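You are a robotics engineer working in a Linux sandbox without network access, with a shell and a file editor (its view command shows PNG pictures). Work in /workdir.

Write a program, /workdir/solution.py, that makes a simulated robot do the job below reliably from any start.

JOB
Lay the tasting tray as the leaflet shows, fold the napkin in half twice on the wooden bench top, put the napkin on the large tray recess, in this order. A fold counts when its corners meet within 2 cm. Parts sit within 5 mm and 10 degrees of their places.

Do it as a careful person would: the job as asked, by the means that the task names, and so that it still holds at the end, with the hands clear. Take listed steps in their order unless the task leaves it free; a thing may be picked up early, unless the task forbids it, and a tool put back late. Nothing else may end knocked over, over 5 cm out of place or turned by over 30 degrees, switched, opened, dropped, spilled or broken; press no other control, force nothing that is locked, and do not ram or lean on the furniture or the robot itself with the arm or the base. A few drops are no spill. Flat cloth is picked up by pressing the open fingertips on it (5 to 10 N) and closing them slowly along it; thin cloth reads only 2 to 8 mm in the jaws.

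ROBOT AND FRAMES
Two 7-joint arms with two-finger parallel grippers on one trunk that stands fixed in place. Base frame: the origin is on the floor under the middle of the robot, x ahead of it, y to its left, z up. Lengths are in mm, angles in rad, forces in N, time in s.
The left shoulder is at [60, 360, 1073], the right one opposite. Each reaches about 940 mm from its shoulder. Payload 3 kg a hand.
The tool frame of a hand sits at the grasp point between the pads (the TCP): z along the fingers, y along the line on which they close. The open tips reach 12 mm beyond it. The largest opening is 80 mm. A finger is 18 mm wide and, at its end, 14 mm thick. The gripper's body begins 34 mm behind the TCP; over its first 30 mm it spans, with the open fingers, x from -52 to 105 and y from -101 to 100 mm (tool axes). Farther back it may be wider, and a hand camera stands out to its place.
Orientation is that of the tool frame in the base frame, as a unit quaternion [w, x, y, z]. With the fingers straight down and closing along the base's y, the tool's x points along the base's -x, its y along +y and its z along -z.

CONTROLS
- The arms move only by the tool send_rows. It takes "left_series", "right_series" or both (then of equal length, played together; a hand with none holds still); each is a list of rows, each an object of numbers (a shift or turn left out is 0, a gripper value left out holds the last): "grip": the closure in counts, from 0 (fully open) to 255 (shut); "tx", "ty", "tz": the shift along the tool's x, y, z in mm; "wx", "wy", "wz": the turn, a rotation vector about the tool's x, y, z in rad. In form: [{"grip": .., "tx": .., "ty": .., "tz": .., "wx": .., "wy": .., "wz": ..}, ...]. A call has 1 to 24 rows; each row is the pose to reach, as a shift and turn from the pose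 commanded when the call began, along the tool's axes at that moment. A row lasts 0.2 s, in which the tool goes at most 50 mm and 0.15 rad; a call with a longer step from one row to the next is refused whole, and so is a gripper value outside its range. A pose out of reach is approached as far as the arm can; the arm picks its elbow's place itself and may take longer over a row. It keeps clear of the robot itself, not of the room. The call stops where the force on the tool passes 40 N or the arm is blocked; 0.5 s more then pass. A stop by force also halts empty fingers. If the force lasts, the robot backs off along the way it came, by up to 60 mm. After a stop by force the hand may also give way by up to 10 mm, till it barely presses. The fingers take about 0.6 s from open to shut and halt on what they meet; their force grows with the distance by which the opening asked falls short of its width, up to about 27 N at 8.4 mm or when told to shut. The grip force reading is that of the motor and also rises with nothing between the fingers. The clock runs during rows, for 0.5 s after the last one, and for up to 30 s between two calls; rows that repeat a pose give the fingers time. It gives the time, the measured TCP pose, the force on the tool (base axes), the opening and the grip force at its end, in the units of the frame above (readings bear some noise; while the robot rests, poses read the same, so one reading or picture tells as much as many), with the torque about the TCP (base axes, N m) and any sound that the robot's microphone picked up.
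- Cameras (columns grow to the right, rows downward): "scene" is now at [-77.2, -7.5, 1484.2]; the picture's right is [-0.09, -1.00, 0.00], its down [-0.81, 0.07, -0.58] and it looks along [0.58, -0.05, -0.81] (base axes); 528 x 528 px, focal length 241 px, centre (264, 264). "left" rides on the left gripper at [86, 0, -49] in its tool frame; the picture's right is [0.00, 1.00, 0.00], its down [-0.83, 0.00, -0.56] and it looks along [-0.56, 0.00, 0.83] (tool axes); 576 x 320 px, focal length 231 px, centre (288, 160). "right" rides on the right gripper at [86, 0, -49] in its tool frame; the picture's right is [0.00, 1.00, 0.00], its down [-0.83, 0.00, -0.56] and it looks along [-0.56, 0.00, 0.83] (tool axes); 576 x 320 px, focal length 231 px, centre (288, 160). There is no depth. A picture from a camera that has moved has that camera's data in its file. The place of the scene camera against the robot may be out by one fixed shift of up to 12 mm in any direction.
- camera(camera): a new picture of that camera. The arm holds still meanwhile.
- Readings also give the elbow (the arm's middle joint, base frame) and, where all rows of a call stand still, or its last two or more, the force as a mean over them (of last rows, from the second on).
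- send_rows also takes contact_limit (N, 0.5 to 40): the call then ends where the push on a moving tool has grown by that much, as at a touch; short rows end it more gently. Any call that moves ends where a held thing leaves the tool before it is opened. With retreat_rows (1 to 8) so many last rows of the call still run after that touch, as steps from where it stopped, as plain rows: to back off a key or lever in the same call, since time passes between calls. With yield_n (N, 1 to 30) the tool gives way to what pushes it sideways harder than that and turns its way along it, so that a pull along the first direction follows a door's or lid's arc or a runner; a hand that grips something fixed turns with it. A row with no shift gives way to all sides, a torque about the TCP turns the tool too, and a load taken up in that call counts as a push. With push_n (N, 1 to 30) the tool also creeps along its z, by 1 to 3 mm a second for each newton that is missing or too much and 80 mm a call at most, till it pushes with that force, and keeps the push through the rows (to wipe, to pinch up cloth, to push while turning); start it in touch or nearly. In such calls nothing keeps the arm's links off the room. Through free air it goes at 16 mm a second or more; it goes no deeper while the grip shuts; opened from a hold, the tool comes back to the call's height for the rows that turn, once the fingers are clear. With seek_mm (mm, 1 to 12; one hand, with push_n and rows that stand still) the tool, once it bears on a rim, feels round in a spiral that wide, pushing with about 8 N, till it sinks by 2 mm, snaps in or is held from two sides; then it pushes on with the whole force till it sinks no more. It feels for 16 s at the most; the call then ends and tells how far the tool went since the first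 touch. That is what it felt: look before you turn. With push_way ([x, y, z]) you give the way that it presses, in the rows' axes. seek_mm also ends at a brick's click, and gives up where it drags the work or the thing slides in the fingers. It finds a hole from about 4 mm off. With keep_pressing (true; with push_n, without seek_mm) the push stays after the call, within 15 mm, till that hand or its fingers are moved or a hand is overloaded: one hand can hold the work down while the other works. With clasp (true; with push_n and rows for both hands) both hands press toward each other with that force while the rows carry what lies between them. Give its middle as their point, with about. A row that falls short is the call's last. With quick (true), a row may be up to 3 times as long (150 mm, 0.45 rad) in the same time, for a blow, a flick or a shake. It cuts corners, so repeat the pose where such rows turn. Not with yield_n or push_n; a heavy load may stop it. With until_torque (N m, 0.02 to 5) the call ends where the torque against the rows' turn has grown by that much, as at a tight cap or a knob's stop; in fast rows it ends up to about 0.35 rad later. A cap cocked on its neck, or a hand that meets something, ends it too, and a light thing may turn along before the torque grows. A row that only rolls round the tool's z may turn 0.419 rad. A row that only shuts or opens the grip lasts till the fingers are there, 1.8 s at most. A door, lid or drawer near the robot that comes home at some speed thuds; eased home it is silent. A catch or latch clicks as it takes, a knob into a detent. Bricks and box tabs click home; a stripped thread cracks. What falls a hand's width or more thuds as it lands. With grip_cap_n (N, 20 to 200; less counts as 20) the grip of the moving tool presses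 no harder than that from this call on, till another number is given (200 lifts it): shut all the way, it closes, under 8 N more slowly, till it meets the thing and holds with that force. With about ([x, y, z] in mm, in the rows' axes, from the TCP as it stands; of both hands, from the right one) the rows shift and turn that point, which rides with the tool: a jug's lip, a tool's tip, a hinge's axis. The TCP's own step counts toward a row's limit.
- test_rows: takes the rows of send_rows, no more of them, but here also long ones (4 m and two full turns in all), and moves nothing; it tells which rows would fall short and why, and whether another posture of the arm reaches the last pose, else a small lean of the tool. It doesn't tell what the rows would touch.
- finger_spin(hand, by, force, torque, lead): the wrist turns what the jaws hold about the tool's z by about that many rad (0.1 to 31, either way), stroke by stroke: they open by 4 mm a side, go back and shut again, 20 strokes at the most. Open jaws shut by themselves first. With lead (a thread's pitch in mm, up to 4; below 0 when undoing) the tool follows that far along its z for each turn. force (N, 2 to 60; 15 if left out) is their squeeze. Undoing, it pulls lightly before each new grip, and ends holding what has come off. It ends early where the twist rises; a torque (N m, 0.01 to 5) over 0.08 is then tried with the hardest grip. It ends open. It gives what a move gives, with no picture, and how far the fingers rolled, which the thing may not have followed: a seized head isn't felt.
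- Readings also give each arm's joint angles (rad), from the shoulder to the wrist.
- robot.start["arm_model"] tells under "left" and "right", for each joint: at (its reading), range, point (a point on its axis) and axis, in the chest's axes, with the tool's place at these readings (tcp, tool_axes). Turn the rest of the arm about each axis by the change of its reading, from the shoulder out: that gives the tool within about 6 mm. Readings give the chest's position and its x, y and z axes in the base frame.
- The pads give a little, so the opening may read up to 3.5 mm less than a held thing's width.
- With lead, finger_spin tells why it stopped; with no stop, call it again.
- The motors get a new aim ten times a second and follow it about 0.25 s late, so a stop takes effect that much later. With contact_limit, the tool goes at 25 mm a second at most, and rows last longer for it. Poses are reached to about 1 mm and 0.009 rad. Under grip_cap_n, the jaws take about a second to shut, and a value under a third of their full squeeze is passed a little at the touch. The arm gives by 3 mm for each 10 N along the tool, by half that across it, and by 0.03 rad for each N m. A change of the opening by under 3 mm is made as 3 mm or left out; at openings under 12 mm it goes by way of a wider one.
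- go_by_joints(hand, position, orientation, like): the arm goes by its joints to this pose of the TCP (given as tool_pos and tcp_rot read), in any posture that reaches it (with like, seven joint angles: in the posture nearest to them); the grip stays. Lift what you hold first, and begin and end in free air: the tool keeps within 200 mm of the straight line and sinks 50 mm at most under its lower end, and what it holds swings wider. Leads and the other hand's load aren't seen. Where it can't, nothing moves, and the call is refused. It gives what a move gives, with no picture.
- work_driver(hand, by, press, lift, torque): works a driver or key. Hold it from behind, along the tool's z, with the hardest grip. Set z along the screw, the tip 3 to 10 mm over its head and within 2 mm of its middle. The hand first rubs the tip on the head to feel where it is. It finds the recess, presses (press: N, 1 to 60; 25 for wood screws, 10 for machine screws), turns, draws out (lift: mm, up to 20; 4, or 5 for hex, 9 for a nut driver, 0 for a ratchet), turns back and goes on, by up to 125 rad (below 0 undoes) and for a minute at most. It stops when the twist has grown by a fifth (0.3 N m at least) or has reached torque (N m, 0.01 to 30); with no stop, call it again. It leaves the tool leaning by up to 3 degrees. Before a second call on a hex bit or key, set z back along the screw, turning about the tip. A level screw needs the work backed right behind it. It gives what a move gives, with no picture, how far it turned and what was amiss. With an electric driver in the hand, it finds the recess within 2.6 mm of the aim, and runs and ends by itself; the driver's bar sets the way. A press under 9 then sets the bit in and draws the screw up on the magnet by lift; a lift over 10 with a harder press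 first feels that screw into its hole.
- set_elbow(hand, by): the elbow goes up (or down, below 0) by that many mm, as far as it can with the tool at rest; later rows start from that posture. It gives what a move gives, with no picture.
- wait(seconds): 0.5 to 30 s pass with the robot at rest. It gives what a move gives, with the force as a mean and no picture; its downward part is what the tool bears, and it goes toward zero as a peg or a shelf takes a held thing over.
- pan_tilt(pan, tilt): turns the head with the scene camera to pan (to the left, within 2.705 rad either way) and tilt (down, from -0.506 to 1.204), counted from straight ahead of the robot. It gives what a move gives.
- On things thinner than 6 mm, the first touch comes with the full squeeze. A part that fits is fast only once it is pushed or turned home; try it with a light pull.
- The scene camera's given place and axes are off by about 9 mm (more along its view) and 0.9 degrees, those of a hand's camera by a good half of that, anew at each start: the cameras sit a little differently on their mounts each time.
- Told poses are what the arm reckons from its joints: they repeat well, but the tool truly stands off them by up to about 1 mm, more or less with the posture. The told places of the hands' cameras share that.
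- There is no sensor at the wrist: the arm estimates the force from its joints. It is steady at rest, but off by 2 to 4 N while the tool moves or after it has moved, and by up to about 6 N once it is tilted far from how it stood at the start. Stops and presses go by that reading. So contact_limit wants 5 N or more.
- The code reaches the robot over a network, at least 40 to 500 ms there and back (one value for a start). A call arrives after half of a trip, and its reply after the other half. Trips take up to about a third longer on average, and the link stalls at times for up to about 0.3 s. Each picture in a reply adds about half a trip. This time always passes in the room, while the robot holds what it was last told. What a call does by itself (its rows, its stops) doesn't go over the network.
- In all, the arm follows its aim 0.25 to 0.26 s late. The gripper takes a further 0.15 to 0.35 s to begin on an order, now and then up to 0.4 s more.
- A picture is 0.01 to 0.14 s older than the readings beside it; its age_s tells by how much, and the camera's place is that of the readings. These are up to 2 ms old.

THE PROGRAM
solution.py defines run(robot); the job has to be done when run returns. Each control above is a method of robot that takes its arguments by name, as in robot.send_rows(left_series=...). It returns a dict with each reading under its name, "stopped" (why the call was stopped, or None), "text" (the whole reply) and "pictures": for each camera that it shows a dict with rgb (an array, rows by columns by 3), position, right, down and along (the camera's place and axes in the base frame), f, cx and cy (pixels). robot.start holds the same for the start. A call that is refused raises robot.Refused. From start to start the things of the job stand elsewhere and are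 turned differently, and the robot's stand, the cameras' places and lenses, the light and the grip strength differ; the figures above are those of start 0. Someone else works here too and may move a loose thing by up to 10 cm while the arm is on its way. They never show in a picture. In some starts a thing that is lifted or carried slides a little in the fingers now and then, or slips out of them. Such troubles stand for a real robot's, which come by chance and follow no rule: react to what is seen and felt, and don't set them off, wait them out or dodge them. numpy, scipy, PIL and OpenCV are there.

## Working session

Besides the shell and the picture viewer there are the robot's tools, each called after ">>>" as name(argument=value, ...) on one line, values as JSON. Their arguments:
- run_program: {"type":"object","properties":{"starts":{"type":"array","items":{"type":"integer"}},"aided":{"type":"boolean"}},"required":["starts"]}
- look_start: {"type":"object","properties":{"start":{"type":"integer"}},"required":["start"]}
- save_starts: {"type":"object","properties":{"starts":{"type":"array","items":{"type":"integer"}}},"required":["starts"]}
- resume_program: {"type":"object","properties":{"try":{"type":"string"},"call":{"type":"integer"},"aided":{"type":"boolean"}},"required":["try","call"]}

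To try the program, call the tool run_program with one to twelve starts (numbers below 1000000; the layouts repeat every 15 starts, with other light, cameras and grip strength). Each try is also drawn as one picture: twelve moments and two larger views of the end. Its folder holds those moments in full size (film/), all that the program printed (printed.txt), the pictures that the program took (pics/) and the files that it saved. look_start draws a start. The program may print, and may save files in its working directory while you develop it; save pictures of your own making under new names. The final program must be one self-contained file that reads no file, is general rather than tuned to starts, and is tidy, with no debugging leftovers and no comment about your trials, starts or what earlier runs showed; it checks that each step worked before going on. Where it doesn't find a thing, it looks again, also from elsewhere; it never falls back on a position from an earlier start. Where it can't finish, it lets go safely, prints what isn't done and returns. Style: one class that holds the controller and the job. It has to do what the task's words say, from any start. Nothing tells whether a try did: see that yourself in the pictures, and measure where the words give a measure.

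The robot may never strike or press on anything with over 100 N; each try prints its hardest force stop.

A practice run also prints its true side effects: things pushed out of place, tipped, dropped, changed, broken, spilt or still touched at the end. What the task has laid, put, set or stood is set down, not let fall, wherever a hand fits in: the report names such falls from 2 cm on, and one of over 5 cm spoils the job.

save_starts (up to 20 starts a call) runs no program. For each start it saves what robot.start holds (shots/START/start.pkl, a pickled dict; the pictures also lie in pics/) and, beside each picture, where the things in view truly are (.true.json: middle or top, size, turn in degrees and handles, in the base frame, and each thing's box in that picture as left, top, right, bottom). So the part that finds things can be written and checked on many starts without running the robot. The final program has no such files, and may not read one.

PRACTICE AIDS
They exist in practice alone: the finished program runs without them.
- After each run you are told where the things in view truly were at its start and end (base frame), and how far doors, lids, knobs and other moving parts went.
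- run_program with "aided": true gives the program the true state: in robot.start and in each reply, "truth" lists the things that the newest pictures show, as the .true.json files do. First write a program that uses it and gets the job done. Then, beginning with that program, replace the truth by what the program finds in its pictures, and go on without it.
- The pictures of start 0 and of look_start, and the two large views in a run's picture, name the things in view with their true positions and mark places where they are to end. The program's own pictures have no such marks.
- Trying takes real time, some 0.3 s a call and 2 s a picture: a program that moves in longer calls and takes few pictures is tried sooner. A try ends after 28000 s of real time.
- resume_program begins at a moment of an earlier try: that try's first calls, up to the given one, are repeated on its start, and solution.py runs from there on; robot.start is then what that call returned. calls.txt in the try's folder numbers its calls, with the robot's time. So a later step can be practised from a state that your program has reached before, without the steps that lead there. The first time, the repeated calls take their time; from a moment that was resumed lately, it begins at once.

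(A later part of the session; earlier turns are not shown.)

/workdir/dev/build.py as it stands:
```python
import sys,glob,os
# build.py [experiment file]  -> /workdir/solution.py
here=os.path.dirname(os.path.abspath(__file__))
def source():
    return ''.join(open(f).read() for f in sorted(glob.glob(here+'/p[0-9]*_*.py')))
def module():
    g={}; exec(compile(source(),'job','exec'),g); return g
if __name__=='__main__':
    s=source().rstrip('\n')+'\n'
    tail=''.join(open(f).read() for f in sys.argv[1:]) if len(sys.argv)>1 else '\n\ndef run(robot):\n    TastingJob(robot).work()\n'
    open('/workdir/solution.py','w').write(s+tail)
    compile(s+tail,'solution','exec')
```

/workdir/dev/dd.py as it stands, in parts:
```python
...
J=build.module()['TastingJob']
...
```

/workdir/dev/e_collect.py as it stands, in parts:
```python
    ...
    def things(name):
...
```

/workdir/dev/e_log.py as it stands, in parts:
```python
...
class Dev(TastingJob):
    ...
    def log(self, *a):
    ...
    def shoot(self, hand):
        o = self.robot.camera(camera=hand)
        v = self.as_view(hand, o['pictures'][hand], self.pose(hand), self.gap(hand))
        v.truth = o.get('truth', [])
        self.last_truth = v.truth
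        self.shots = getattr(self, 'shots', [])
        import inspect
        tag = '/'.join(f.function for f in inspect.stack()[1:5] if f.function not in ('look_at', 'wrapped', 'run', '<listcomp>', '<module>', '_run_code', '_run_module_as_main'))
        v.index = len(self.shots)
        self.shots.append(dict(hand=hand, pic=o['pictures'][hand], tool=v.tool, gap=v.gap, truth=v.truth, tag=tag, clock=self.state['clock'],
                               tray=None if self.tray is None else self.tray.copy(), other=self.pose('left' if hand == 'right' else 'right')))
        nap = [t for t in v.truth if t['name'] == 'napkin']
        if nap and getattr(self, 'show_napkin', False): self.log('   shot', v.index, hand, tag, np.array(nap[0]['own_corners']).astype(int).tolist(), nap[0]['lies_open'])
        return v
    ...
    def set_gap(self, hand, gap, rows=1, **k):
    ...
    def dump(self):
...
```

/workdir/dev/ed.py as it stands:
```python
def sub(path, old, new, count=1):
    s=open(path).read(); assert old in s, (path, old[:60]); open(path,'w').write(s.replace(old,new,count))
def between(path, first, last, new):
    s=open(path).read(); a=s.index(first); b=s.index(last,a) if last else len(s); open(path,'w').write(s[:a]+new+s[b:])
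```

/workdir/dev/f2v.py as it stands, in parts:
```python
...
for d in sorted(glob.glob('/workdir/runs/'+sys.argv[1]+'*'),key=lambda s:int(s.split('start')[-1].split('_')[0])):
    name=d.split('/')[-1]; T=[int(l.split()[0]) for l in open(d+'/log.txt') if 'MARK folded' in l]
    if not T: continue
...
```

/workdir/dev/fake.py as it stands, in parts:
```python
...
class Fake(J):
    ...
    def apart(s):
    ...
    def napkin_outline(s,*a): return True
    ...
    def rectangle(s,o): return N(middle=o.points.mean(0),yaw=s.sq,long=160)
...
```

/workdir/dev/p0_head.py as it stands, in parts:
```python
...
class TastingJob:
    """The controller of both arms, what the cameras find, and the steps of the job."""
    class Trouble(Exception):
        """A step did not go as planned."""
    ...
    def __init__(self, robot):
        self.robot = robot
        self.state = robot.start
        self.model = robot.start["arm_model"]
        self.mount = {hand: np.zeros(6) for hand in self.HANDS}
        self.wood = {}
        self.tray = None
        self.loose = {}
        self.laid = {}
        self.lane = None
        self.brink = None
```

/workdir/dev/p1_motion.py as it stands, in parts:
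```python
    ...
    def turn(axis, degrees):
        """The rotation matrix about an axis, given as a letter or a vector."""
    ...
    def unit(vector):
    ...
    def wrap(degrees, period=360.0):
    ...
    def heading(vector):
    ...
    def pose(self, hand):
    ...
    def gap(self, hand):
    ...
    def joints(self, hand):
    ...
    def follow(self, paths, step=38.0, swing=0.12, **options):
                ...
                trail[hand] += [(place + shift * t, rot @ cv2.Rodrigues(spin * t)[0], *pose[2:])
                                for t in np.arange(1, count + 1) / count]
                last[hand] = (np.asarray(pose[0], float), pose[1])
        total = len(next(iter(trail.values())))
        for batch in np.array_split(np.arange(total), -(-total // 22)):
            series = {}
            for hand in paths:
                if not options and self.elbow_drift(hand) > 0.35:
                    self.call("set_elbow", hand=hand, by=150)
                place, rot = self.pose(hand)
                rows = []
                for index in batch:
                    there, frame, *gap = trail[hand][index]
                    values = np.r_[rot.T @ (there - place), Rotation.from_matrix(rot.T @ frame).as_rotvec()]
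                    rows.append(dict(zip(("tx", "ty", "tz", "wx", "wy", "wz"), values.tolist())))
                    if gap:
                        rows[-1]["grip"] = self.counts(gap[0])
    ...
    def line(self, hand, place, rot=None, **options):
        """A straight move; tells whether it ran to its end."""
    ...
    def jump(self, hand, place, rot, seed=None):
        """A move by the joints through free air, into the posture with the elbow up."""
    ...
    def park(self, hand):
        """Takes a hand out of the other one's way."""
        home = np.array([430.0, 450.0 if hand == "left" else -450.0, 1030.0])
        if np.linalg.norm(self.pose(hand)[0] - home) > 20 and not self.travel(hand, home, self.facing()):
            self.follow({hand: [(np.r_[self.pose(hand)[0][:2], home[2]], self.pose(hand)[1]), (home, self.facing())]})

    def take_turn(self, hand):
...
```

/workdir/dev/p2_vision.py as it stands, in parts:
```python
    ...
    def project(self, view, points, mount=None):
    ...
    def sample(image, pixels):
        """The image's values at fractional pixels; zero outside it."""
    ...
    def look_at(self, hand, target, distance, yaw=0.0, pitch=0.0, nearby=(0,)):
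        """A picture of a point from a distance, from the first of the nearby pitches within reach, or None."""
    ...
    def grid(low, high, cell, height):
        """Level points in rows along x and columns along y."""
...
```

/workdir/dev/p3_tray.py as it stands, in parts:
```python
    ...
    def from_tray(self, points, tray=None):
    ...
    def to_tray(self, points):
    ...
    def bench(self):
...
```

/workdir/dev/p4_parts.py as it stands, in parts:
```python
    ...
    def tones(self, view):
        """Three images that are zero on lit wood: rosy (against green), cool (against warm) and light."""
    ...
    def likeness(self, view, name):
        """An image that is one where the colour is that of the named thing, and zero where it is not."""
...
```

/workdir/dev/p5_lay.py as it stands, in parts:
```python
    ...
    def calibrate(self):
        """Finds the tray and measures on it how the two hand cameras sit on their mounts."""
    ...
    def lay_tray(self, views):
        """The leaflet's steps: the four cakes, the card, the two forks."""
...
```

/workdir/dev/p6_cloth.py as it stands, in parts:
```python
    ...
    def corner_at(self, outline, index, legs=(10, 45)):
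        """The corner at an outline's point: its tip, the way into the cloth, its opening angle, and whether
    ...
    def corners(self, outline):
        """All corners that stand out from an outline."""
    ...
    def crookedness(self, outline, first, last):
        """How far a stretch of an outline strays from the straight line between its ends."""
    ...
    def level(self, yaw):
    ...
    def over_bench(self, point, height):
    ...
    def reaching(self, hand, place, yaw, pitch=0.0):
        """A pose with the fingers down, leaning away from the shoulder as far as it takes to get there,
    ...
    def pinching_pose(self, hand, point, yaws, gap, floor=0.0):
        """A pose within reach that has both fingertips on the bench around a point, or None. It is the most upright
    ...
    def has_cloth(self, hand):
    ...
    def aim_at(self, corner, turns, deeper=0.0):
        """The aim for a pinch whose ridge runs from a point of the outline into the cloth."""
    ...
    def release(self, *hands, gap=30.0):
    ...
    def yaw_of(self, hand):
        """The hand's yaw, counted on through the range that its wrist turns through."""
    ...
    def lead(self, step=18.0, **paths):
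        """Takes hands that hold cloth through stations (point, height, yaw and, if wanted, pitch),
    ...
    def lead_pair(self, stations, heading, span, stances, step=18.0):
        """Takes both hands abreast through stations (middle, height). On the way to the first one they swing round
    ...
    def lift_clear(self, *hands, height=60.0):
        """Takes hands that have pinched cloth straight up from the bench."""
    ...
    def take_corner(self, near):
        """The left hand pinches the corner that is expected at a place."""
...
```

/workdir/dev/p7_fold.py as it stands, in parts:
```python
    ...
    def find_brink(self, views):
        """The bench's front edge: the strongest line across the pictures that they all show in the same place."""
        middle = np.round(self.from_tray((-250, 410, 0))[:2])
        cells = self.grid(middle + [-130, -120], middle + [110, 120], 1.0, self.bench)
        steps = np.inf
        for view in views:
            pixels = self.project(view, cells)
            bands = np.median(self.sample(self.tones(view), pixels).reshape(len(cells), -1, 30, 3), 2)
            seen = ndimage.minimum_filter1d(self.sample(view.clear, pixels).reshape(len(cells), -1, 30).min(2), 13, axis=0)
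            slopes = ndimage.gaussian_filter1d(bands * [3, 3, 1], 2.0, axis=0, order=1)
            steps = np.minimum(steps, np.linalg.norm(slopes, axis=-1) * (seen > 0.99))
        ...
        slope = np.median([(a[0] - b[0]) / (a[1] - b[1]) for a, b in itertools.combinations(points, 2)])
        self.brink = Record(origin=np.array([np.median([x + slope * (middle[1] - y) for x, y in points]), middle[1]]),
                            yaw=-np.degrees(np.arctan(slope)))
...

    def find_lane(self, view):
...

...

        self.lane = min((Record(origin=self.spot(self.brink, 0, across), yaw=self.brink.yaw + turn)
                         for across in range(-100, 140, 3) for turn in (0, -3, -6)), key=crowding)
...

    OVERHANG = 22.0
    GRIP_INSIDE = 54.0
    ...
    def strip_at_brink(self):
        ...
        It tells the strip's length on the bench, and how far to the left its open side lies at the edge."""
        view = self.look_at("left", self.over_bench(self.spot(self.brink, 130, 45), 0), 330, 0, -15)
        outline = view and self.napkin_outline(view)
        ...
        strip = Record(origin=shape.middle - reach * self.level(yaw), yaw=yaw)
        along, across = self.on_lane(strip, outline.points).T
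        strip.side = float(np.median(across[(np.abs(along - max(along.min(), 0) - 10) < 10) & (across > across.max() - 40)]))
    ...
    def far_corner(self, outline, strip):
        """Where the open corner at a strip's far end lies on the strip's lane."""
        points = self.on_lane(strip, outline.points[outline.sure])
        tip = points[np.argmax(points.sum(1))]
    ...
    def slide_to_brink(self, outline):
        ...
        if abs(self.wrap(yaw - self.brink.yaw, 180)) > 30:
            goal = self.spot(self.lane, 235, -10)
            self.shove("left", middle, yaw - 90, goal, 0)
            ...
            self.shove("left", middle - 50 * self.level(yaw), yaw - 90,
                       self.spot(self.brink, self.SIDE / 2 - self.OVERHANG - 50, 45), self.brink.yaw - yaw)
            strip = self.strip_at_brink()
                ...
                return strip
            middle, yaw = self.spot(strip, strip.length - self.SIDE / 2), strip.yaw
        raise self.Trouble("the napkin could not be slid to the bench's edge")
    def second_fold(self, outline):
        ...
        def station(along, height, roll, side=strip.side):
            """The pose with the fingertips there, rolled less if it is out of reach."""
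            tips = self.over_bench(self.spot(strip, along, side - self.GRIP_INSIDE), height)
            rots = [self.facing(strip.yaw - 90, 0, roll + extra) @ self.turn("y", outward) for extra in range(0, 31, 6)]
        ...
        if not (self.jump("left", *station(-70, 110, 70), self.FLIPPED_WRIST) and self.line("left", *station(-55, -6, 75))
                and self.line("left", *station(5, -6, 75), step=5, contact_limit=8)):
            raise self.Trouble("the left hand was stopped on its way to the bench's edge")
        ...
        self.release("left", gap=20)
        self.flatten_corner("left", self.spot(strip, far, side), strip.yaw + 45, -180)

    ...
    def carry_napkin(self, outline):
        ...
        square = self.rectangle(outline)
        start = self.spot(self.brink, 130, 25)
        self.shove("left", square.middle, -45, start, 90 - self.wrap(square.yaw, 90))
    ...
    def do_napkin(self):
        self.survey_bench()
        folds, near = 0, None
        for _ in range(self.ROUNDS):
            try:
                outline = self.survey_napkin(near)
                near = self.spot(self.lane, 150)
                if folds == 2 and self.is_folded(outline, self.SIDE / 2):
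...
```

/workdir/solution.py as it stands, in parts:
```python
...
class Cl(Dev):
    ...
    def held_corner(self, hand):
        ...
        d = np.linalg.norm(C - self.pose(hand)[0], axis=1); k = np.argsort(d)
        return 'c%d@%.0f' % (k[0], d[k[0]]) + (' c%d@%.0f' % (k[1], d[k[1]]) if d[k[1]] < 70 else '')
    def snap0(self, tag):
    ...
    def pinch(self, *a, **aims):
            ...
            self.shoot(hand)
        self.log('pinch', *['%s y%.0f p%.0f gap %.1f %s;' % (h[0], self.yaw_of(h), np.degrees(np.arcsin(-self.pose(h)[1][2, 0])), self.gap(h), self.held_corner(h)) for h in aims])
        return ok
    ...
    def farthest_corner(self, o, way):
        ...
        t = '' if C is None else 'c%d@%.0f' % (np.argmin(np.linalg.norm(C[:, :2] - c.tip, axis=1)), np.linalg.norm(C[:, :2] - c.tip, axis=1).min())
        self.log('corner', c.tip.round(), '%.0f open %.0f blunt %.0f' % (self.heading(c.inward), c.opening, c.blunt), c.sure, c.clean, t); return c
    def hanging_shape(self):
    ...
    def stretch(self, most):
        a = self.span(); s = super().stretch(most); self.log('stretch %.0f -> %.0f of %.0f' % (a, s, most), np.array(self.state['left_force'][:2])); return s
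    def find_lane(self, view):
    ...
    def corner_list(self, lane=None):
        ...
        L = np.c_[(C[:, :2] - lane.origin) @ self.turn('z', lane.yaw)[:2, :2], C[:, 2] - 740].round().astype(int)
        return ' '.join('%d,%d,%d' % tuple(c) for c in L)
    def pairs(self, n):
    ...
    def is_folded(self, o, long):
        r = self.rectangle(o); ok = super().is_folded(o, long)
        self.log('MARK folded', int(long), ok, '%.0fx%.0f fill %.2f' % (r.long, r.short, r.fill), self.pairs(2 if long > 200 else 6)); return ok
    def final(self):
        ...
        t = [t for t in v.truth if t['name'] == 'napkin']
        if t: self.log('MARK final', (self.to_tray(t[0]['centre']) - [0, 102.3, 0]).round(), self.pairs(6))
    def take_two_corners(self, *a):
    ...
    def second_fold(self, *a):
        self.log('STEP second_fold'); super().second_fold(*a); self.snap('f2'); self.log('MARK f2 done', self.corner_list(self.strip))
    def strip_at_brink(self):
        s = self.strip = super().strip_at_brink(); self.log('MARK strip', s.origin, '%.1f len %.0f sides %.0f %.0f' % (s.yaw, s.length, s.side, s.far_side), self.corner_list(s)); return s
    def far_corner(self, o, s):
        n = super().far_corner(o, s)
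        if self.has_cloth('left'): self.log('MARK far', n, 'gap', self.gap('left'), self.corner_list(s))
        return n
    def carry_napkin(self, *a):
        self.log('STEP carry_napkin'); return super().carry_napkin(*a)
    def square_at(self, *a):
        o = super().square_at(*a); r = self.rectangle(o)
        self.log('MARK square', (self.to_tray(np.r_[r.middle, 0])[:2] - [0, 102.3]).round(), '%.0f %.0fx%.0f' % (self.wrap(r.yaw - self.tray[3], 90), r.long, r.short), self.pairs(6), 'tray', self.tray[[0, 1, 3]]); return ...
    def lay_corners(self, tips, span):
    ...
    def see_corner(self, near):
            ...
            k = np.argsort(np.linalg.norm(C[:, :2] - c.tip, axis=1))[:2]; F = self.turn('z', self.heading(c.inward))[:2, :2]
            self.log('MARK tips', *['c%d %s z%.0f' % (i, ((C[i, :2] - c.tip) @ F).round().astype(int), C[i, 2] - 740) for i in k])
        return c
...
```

View /tmp/a.png

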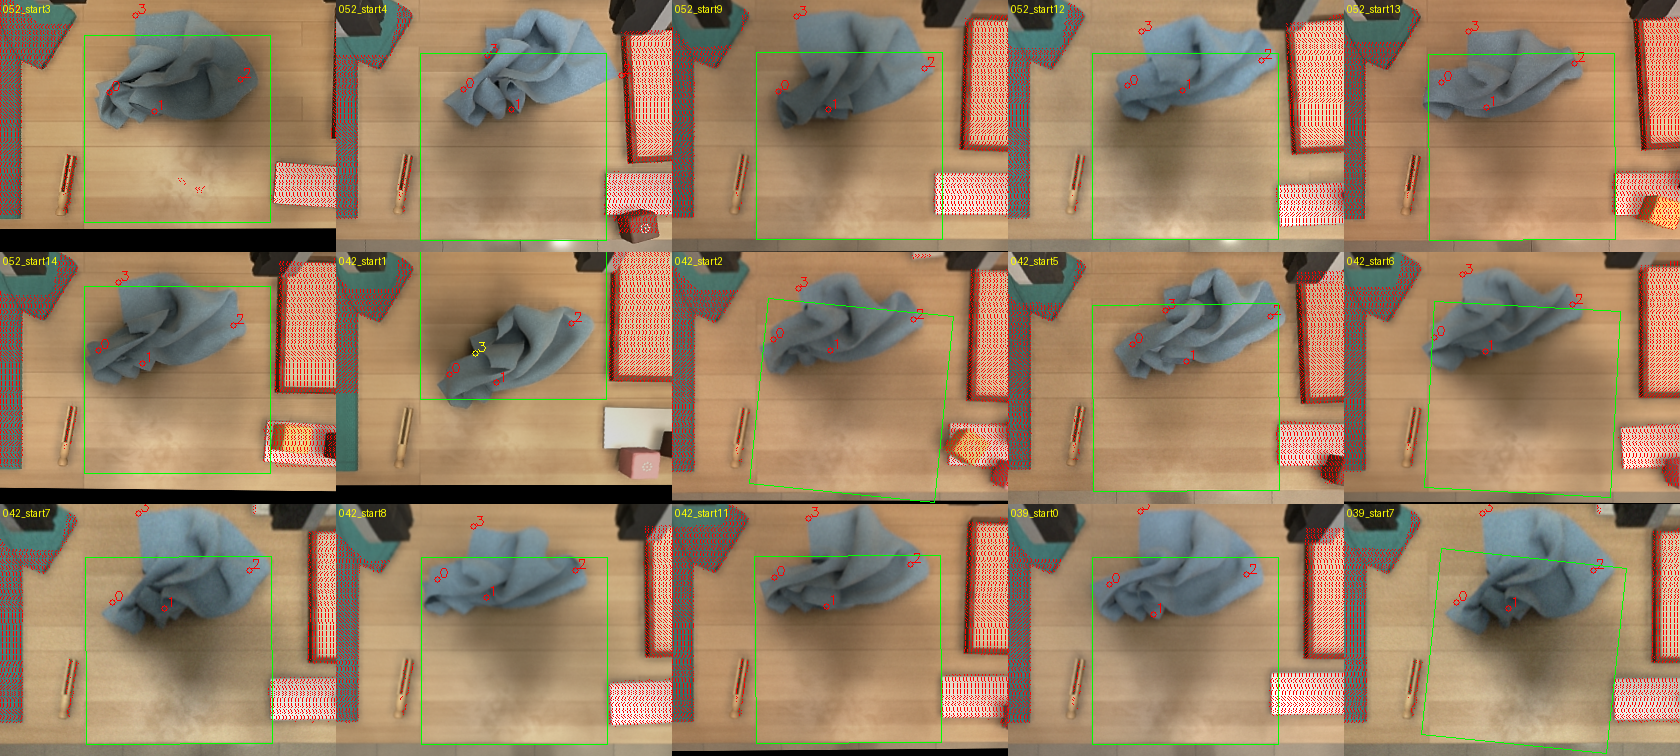

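```bash
cd /workdir/dev; cat > /tmp/new7.py <<'E'
    # ------------------------------------------------------------------ the free bench

    SIDE = 311.0

    def find_brink(self, views):
        """The bench's front edge, or None: the strongest line across the pictures that they all show in the same place."""
        middle = np.round(self.from_tray((-250, 410, 0))[:2])
        cells = self.grid(middle + [-130, -120], middle + [110, 120], 1.0, self.bench)
        steps = np.inf
        for view in views:
            pixels = self.project(view, cells)
            bands = np.median(self.sample(self.tones(view), pixels).reshape(len(cells), -1, 30, 3), 2)
            seen = ndimage.minimum_filter1d(self.sample(view.clear, pixels).reshape(len(cells), -1, 30).min(2), 13, axis=0)
            slopes = ndimage.gaussian_filter1d(bands * [3, 3, 1], 2.0, axis=0, order=1)
            steps = np.minimum(steps, np.linalg.norm(slopes, axis=-1) * (seen > 0.99))
        strength = np.median(ndimage.maximum_filter1d(steps, 9, axis=0), 1)
        if strength.max() < 0.032:
            return None
        first = max(np.argmax(strength > 0.7 * strength.max()) - 4, 0)
        points = [cells[first + row, 30 * band + 15, :2] for band, row in enumerate(np.argmax(steps[first:first + 20], 0))]
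        slope = np.median([(a[0] - b[0]) / (a[1] - b[1]) for a, b in itertools.combinations(points, 2)])
        return Record(origin=np.array([np.median([x + slope * (middle[1] - y) for x, y in points]), middle[1]]),
                      yaw=-np.degrees(np.arctan(slope)))

    def find_lane(self, brink, view):
        """The lane of bare bench, as wide as the napkin, that leads from the front edge past the tray's left end."""
        cells = self.grid(brink.origin + [12, -300], brink.origin + [400, 420], 2.0, self.bench + 2)
        pixels = self.project(view, cells)
        rosy, cool, light = np.moveaxis(self.sample(self.tones(view), pixels), -1, 0)
        napkin = ndimage.binary_opening(self.sample(self.likeness(view, "napkin"), pixels) > 0.3, iterations=3)
        napkin = ndimage.binary_dilation(ndimage.binary_fill_holes(napkin), iterations=14)
        rough = np.abs(light - ndimage.median_filter(light, 15)) > 0.2
        seen = ndimage.binary_erosion(self.sample(view.clear, pixels) > 0.99, iterations=3, border_value=1)
        taken = ((np.abs(rosy) > 0.07) | (np.abs(cool) > 0.13) | rough) & seen & ~napkin
        labels = ndimage.label(ndimage.binary_closing(taken, iterations=2))[0]
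        taken &= (np.bincount(labels.ravel())[labels] > 70) & (labels > 0)
        taken |= (np.abs(self.to_tray(cells)[..., :2]) < self.TRAY_HALF).all(-1)
        along, across = self.on_lane(cells[taken][:, :2], brink).T
        across = across[along < self.SIDE]

        def crowding(shift):
            """The cloth may run over the rim of the low plate on its right, but not over the light things on its left."""
            left, right = (self.SIDE / 2 + 12 - np.abs(across - shift)[side * (across - shift) > 0].min(initial=999)
                           for side in (1, -1))
            return 4 * max(left, 0) + max(right, 0) + 0.02 * shift

        return Record(origin=self.spot(0, min(range(-100, 140, 2), key=crowding), brink), yaw=brink.yaw,
                      others=cKDTree(cells[taken][:, :2]))

    def spot(self, along, across=0.0, lane=None):
        """A point of a lane: along it from the bench's front edge, and to the left of its middle."""
        lane = lane or self.lane
        return lane.origin + along * self.level(lane.yaw) + across * self.level(lane.yaw + 90)

    def on_lane(self, points, lane=None):
        lane = lane or self.lane
        return (points - lane.origin) @ self.turn("z", lane.yaw)[:2, :2]

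    def along(self, stations, span, stances, across=0.0, step=14.0):
        """Takes both hands through stations (along, height) of the lane, a span apart."""
        self.lead_pair([(self.spot(along, across), height) for along, height in stations], self.lane.yaw, span, stances, step)

    def survey_bench(self):
        """Finds the bench's front edge and the free lane, once the parts have left it."""
        self.take_turn("left")
        self.set_gap("left", 80)
        for back in (0, 50):
            views = [self.look_at("left", self.over_bench(self.from_tray((x - back, 410, 0)), 0), 360, 0, pitch, (0, 10))
                     for x, pitch in ((-230, -28), (-150, -20))]
            brink = all(views) and self.find_brink(views)
            if brink:
                self.lane = self.find_lane(brink, views[1])
                return
        raise self.Trouble("the bench's front edge is not in sight")

    def survey_napkin(self, along):
        """The napkin's whole outline, seen from above with both hands out of the way."""
        self.take_turn("left")
        self.set_gap("left", 80)
        places = [self.spot(*place) for place in ((along, 0), (130, 90), (260, -150), (110, -150))]
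        outline = None
        while places:
            view = self.look_at("left", self.over_bench(places.pop(0), 0), 380, 0, -15, (0, 10, 20))
            if view is None:
                continue
            last, outline = outline, self.napkin_outline(view) or outline
            if outline and (outline.sure.mean() > 0.97 or last):
                break
            if outline:
                places.insert(0, outline.points.mean(0) + [20, 0])
        if outline is None:
            raise self.Trouble("the napkin is not in sight")
        return outline

    # ------------------------------------------------------------------ spreading the napkin

    CORNER_STANCE = (90, 30)

    def rim_hold(self, outline):
        """The aim for the left hand's pinch on the rim, a hand's width from one of the corners: best on a straight edge
        beside a square corner, and clear of other things."""
        holds = []
        for corner, side in itertools.product(self.corners(outline), (-1, 1)):
            flaws = (self.crookedness(outline, corner.index + 8 * side, corner.index + 90 * side)
                     + abs(corner.opening - 90) / 6 + min(corner.blunt, 12) / 2 + 20 * (not corner.sure))
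            holds.append((flaws, self.corner_at(outline, (corner.index + 65 * side) % len(outline.points), (2, 20))))
        for _, hold in sorted(holds, key=lambda entry: entry[0]):
            aim = self.aim_at(hold, (0, 180))
            if (self.lane.others.query(aim[0])[0] > 40 and self.on_lane(aim[0])[0] > 40
                    and self.pinching_pose("left", *aim, self.PINCH_GAP)):
                return aim
        return outline.points.mean(0), (0, -45, -90)

    def hang_up(self, outline):
        """The left hand lifts the napkin by its rim, and the right one takes the corner that then hangs lowest.
        Returns the left hand's stance."""
        if not self.pinch(left=self.rim_hold(outline)):
            raise self.Trouble("the pinch at the napkin's rim caught nothing")
        yaw = float(np.clip(self.yaw_of("left"), -170, 70))
        self.lift_clear("left")
        self.lead(25, left=[((outline.points.mean(0) + self.spot(200)) / 2, 360, yaw), (self.spot(90, -90), 570, yaw)])
        self.call("wait", seconds=1.5)
        self.catch_tip()
        return -yaw, 0

    def draw_tip(self, span, stance):
        """Draws what hangs between the hands over the bench's front edge, so that its lowest corner lies flat.
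        The left hand then lets go."""
        stances = stance, self.CORNER_STANCE
        self.call("wait", seconds=1.0)
        self.along([(-55, 330), (-55, 130), (60, 110)], span, stances, -40, step=18)
        self.lead_pair([(self.spot(265, -50), 110)], -8, span - 5, stances, step=14)
        self.lead(left=[(self.spot(290, min(span / 2 - 90, 70)), 40, -stance[0])])
        self.release("left")

    def draw_tail(self, hand):
        """Lets the napkin hang from one hand and draws it over the bench's front edge, so that its lowest corner lies flat."""
        yaw = 60 if hand == "right" else -60
        self.lead(20, **{hand: [(self.spot(along, across), height, yaw) for along, across, height in (
            (40, -20, 470), (-35, 40, 470), (-35, 40, 320), (255, -105, 265))]})

    def take_two_corners(self, outline):
        """Gets two neighbouring corners into the hands and returns the span at which the edge between them is taut.
        The right hand keeps its corner, while the left one moves on to the corner that hangs lowest."""
        stance = self.hang_up(outline)
        length = self.span()
        self.along([(70, 340)], length - 60, (stance, (80, 75)), -50, step=20)
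        self.along([(60, 340)], length - 40, (stance, self.CORNER_STANCE), -50)
        span = self.stretch(length + 50)
        for _ in range(4):
            if span > 315:
                self.draw_tip(span, stance)
                self.take_corner(self.spot(95, -40))
            else:
                self.along([(70, 470)], min(span, 220), (stance, self.CORNER_STANCE), 50, step=20)
                self.release("left", gap=60)
                self.park("left")
                self.draw_tail("right")
                self.take_corner(self.spot(60, -20))
            stance = (70, 0)
            self.lift_clear(*self.HANDS)
            self.along([(150, 260), (60, 340)], 222, (stance, self.CORNER_STANCE), -50, step=18)
            span = self.stretch(450)
            if 225 < span < 310 and self.gap("left") <= self.ONE_LAYER:
                return span
        raise self.Trouble("no two neighbouring corners were caught")

    def spread_napkin(self, outline):
        """Opens the napkin and draws it over the bench's front edge, which smooths it, till it lies on the lane."""
        span = self.take_two_corners(outline)
        stances = (60, 15), (90, 25)
        self.along([(-65, 330)], span, stances, step=18)
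        self.call("wait", seconds=1.0)
        self.along([(-65, 170), (90, 170), (205, 150), (250, 50)], span, stances)
        self.release(*self.HANDS)

    def put_napkin_down(self):
        """Gives up any hold on the napkin, and not before it lies on the bench."""
        holders = [hand for hand in self.HANDS if self.has_cloth(hand)]
        if holders and max(self.pose(hand)[0][2] for hand in holders) > self.bench + 100:
            holder = holders[0]
            self.release(*(hand for hand in self.HANDS if hand != holder), gap=60)
            self.take_turn(holder)
            if self.pose(holder)[0][2] < self.bench + 300:
                self.line(holder, self.over_bench(self.pose(holder)[0], 300))
            self.jump(holder, *self.reaching(holder, self.over_bench(self.spot(60, -20), 470), 0))
            try:
                self.draw_tail(holder)
            except self.Trouble:
                self.line(holder, self.over_bench(self.spot(150, -40), 265))
            self.line(holder, self.over_bench(self.pose(holder)[0] - [20, 0, 0], 60), step=20)
        self.release(*self.HANDS)

    # ------------------------------------------------------------------ folding the napkin

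    def side_middles(self, outline):
        """The middles of the left and the right edge of the napkin as it lies spread on the lane, each with the way
        into the cloth; or None if it does not lie spread."""
        middles = []
        for side in (1, -1):
            corner = self.farthest_corner(outline, -self.level(self.lane.yaw - 45 * side))
            first, last = sorted(corner.index - side * steps for steps in (10, int(self.SIDE / 2) + 15))
            edge = np.take(outline.points, np.arange(first, last), 0, mode="wrap")
            way = side * self.unit(edge[:len(edge) // 2].mean(0) - edge[len(edge) // 2:].mean(0))
            if not corner.clean or self.crookedness(outline, first, last) > 10:
                return None
            tip = edge[np.argmin(np.abs((edge - corner.tip) @ way - self.SIDE / 2))]
            middles.append(Record(tip=tip, inward=self.level(self.heading(way) - 90 * side), corner=corner.tip))
        left, right = middles
        near, middle = (np.linalg.norm(step) - self.SIDE for step in (left.corner - right.corner, left.tip - right.tip))
        return middles if -25 < near < 10 and -40 < middle < 10 else None

    RIDGE_GAP = 44.0

    def first_fold(self, middles):
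        """Lifts the napkin by the middles of two opposite edges, and lays the two halves that then hang side by side
        on the bench, one upon the other."""
        if not self.pinch(self.RIDGE_GAP, **{hand: self.aim_at(middle, (0,), 6) for hand, middle in zip(self.HANDS, middles)}):
            raise self.Trouble("the pinch at the napkin's edge caught nothing")
        stances = (90, 0), (90, 0)
        self.lift_clear(*self.HANDS)
        self.along([(150, 200)], self.span(), stances, step=10)
        span = self.stretch(self.SIDE - 2 * (self.PINCH_DEPTH + 6) + 12)
        self.along([(-35, 200)], span, stances)
        self.call("wait", seconds=1.0)
        self.along([(-35, 70), (20, 45), (185, 28)], span, stances, step=10)
        self.release(*self.HANDS, gap=20)

E
python3 - <<'E'
import re
s=open('p7_fold.py').read()
rest=s[s.index('    OVERHANG = 22.0'):]
for a,b in (('self.spot(self.brink, 130, 45)','self.spot(130, -15)'),
 ('self.spot(self.brink, self.SIDE / 2 - self.OVERHANG - 50, 45)','self.spot(self.SIDE / 2 - self.OVERHANG - 50, -15)'),
 ('self.spot(self.brink, 130, 25)','self.spot(130, -35)'),('self.spot(self.lane, 235, -10)','self.spot(235, -10)'),
 ('self.on_lane(strip, outline.points).T','self.on_lane(outline.points, strip).T'),
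 ('self.on_lane(strip, outline.points[outline.sure])','self.on_lane(outline.points[outline.sure], strip)'),
 ('self.spot(strip, strip.length - self.SIDE / 2)','self.spot(strip.length - self.SIDE / 2, 0, strip)'),
 ('self.spot(strip, along, side - self.GRIP_INSIDE)','self.spot(along, side - self.GRIP_INSIDE, strip)'),
 ('self.spot(strip, far, side)','self.spot(far, side, strip)'),
 ('folds, near = 0, None','folds, along = 0, 215'),('survey_napkin(near)','survey_napkin(along)'),('near = self.spot(self.lane, 150)','along = 160'),
 ('self.brink','self.lane')):
    assert a in rest,a
    rest=rest.replace(a,b)
open('p7_fold.py','w').write(open('/tmp/new7.py').read()+rest)
from ed import *
sub('p0_head.py','        self.brink = None\n','')
E
grep -n "brink" p[0-6]_*.py; cp e_cloth.py old8_e_cloth.txt; cat > e_cloth.py <<'E'


class Cl(Dev):
    show_napkin = False
    def note(self, t): self.log('NOTE', t)
    def own(self):
        nap = [t for t in getattr(self, 'last_truth', []) if t['name'] == 'napkin']
        return np.array(nap[0]['own_corners'], float) if nap else None
    def held_corner(self, hand):
        C = self.own()
        if C is None: return ''
        d = np.linalg.norm(C - self.pose(hand)[0], axis=1); k = np.argsort(d)
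        return 'c%d@%.0f' % (k[0], d[k[0]]) + (' c%d@%.0f' % (k[1], d[k[1]]) if d[k[1]] < 70 else '')
    def snap(self, tag):
        if 'truth' not in self.robot.start and not getattr(self, 'aided', False): return
        o = self.robot.camera(camera='scene')
        self.more = getattr(self, 'more', {}); self.scenes = getattr(self, 'scenes', [])
        self.scenes.append((tag, self.state['clock'], o['pictures']['scene'], o.get('truth', [])))
        if any(t['name'] == 'napkin' for t in o.get('truth', [])): self.last_truth = o['truth']
        self.extra = self.scenes
        self.log('SNAP', tag, self.corner_list())
    def pinch(self, *a, **aims):
        ok = super().pinch(*a, **aims)
        for hand in aims:
            self.shoot(hand)
        self.log('pinch', *['%s y%.0f p%.0f gap %.1f %s;' % (h[0], self.yaw_of(h), np.degrees(np.arcsin(-self.pose(h)[1][2, 0])), self.gap(h), self.held_corner(h)) for h in aims])
        return ok
    def touch_down(self, poses):
        super().touch_down(poses)
        self.log('touch', [(round(self.pose(h)[0][2] - p[2], 1), self.state[h + '_force'][2]) for h, (p, R) in poses.items()])
    def farthest_corner(self, o, way):
        c = super().farthest_corner(o, way); C = self.own()
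        t = '' if C is None else 'c%d@%.0f' % (np.argmin(np.linalg.norm(C[:, :2] - c.tip, axis=1)), np.linalg.norm(C[:, :2] - c.tip, axis=1).min())
        self.log('corner', c.tip.round(), '%.0f open %.0f blunt %.0f' % (self.heading(c.inward), c.opening, c.blunt), c.sure, c.clean, t); return c
    def hanging_shape(self):
        S = super().hanging_shape(); C = self.own(); p = S[S[:, 2] < S[:, 2].min() + 4].mean(0); top = self.pose('left')[0]
        self.log('hangs', (p - top).round(), '' if C is None else (C[np.argsort(C[:, 2])[:2]] - p).round().tolist()); return S
    def catch_tip(self):
        super().catch_tip(); self.shoot('right')
        self.log('caught', self.gap('right'), 'y%.0f' % self.yaw_of('right'), self.held_corner('right'))
    def stretch(self, most):
        a = self.span(); s = super().stretch(most); self.log('stretch %.0f -> %.0f of %.0f' % (a, s, most)); return s
    def survey_bench(self):
        super().survey_bench(); self.log('lane', self.lane.origin, '%.1f' % self.lane.yaw); self.more = dict(getattr(self, 'more', {}), lane=self.lane)
    def call(self, control, **a):
        if 'contact_limit' in a and self.lane is not None:
            ok = TastingJob.call(self, control, **a)
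            if not ok and 'passed its limit' in self.state['stopped']: self.log('  STOP 40', self.state['stopped'][:60])
            return ok
        q = self.joints(a['hand']) if control == 'set_elbow' else None
        ok = super().call(control, **a)
        if q is not None: self.log('elbow', a['hand'][0], q[:3], self.joints(a['hand'])[:3])
        if control == 'wait' and self.lane is not None: self.snap('hang')
        return ok
    def corner_list(self, lane=None):
        C = self.own()
        if C is None: return ''
        return ' '.join('%d,%d,%d' % tuple(c) for c in np.c_[self.on_lane(C[:, :2], lane), C[:, 2] - 740].round().astype(int))
    def pairs(self, n):
        C = self.own()
        return '' if C is None else np.sort(np.linalg.norm(C[:, None] - C, axis=-1)[np.triu_indices(4, 1)])[:n].round().astype(int)
    def is_folded(self, o, long):
        r = self.rectangle(o); ok = super().is_folded(o, long)
        self.log('MARK folded', int(long), ok, '%.0fx%.0f fill %.2f' % (r.long, r.short, r.fill), self.pairs(2 if long > 200 else 6), self.corner_list()); return ok
    def final(self):
        self.take_turn('left'); self.set_gap('left', 80)
        v = self.look_at('left', self.from_tray((0, 102, 0)), 330, 0, 0, (0, 10, 20, 30))
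        t = [t for t in v.truth if t['name'] == 'napkin']
        if t: self.log('MARK final', (self.to_tray(t[0]['centre']) - [0, 102.3, 0]).round(), self.pairs(6))
    def side_middles(self, o):
        m = super().side_middles(o)
        self.log('MARK middles', m and [self.on_lane(np.array([k.corner, k.tip])).round().astype(int).tolist() for k in m], self.corner_list()); return m
    def draw_tail(self, hand):
        self.log('STEP draw_tail', hand); super().draw_tail(hand)
    def second_fold(self, *a):
        self.log('STEP second_fold'); super().second_fold(*a); self.snap('f2'); self.log('MARK f2 done', self.corner_list(self.strip))
    def flatten_corner(self, *a):
        self.snap('f2'); self.log('MARK f2 released', self.pairs(6), self.corner_list(self.strip)); super().flatten_corner(*a)
    def strip_at_brink(self):
        s = self.strip = super().strip_at_brink(); self.log('MARK strip', '%.1f len %.0f sides %.0f %.0f' % (s.yaw, s.length, s.side, s.far_side), self.corner_list(s)); return s
    def far_corner(self, o, s):
        n = super().far_corner(o, s)
        if self.has_cloth('left'): self.log('MARK far', n, 'gap', self.gap('left'), self.corner_list(s))
        return n
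    def carry_napkin(self, *a):
        self.log('STEP carry_napkin'); return super().carry_napkin(*a)
    def square_at(self, *a):
        o = super().square_at(*a); r = self.rectangle(o)
        self.log('MARK square', (self.to_tray(np.r_[r.middle, 0])[:2] - [0, 102.3]).round(), '%.0f %.0fx%.0f' % (self.wrap(r.yaw - self.tray[3], 90), r.long, r.short), self.pairs(6)); return o
    def see_corner(self, near):
        c = super().see_corner(near); C = self.own()
        if C is not None:
            k = np.argsort(np.linalg.norm(C[:, :2] - c.tip, axis=1))[:2]; F = self.turn('z', self.heading(c.inward))[:2, :2]
            self.log('MARK tips', self.on_lane(c.tip).round(), 'open %.0f' % c.opening, *['c%d %s z%.0f' % (i, ((C[i, :2] - c.tip) @ F).round().astype(int), C[i, 2] - 740) for i in k])
        return c
E
cat > e_6.py <<'E'


def run(robot):
    j = Cl(robot)
    try:
        j.lay_tray(j.calibrate())
    except Exception:
        j.log(traceback.format_exc())
    try:
        j.log('LAID')
        j.RIDGE_GAP = (44.0, 30.0)[int(j.tray[0]) % 2]; j.ROUNDS = 5
        j.log('MARK ridge gap', j.RIDGE_GAP)
        j.do_napkin()
        j.final()
    except Exception:
        j.log(traceback.format_exc())
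    j.dump()
E
cat > fake2.py <<'E'
from fake import *
for run in sys.argv[1:]:
    f=Fake(run); W=[v for v in f.V if 'survey' in v.tag][:2]; f.tray=W[0].tray
    b=J.find_brink(f,W) or N(origin=np.array([550.,f.tray[1]+410]),yaw=0.); f.lane=J.find_lane(f,b,W[1]); print(run,f.lane.origin); f.stage=''
    f.take_turn('left')
    for x,p in ((-230,-28),(-150,-20)): f.shot=False; f.look_at('left',f.over_bench(f.from_tray((x,410,0)),0),360,0,p,(0,10)); print(f.shot,end=' ')
    f.off=(0,0); f.length=350
    f.rim_hold=lambda o:(f.spot(300,50),(-90,))
    f.see_corner=lambda near:f.C(near-[25,0],0)
    spans=iter([290,400,270,260])
    def st(most):
        (l,R),r=f.pose('left'),f.pose('right')[0]; f.line('left',r+f.unit(l-r)*next(spans),R); print(' stretch'); return f.span()
    f.stretch=st
    f.spread_napkin(N(points=np.array([f.spot(280,0)])))
    print(' fold'); f.take_turn('left')
    f.first_fold([N(tip=f.spot(170,155*s),inward=f.level(-90*s)) for s in(1,-1)])
E
python3 build.py e_log.py e_cloth.py e_6.py; python3 fake2.py 042_start7 052_start9 042_start5
```

```text
042_start7 [550.1 262. ]
True True  stretch
   near [-33. 179.] {'right': (26, [515.0, 302.0, 1060.0])}
 stretch
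 stretch
 fold
 stretch
052_start9 [551. 215.]
True True Traceback (most recent call last):
  File "/workdir/dev/fake2.py", line 14, in <module>
    f.spread_napkin(N(points=np.array([f.spot(280,0)])))
    ~~~~~~~~~~~~~~~^^^^^^^^^^^^^^^^^^^^^^^^^^^^^^^^^^^^^
  File "job", line 1798, in spread_napkin
  File "job", line 1773, in take_two_corners
  File "job", line 1745, in hang_up
  File "job", line 1491, in pinch
  File "job", line 1479, in bear_on
TastingJob.Trouble: the napkin is out of reach
```

```bash
cd /workdir/dev; sed -i 's/450.0 if hand == "left" else -450.0/560.0 if hand == "left" else -450.0/' p1_motion.py; sed -i 's/f.spot(300,50),(-90,)/f.spot(270,50),(-90,-180)/' fake2.py; python3 build.py e_log.py e_cloth.py e_6.py; python3 fake2.py 042_start7 052_start9 042_start5
```

```text
042_start7 [550.1 262. ]
True True  stretch
 stretch
 stretch
 fold
 stretch
052_start9 [551. 215.]
True True  stretch
 stretch
 stretch
 fold
 stretch
042_start5 [551.5 113. ]
True True  stretch
 stretch
 stretch
 fold
 stretch
```

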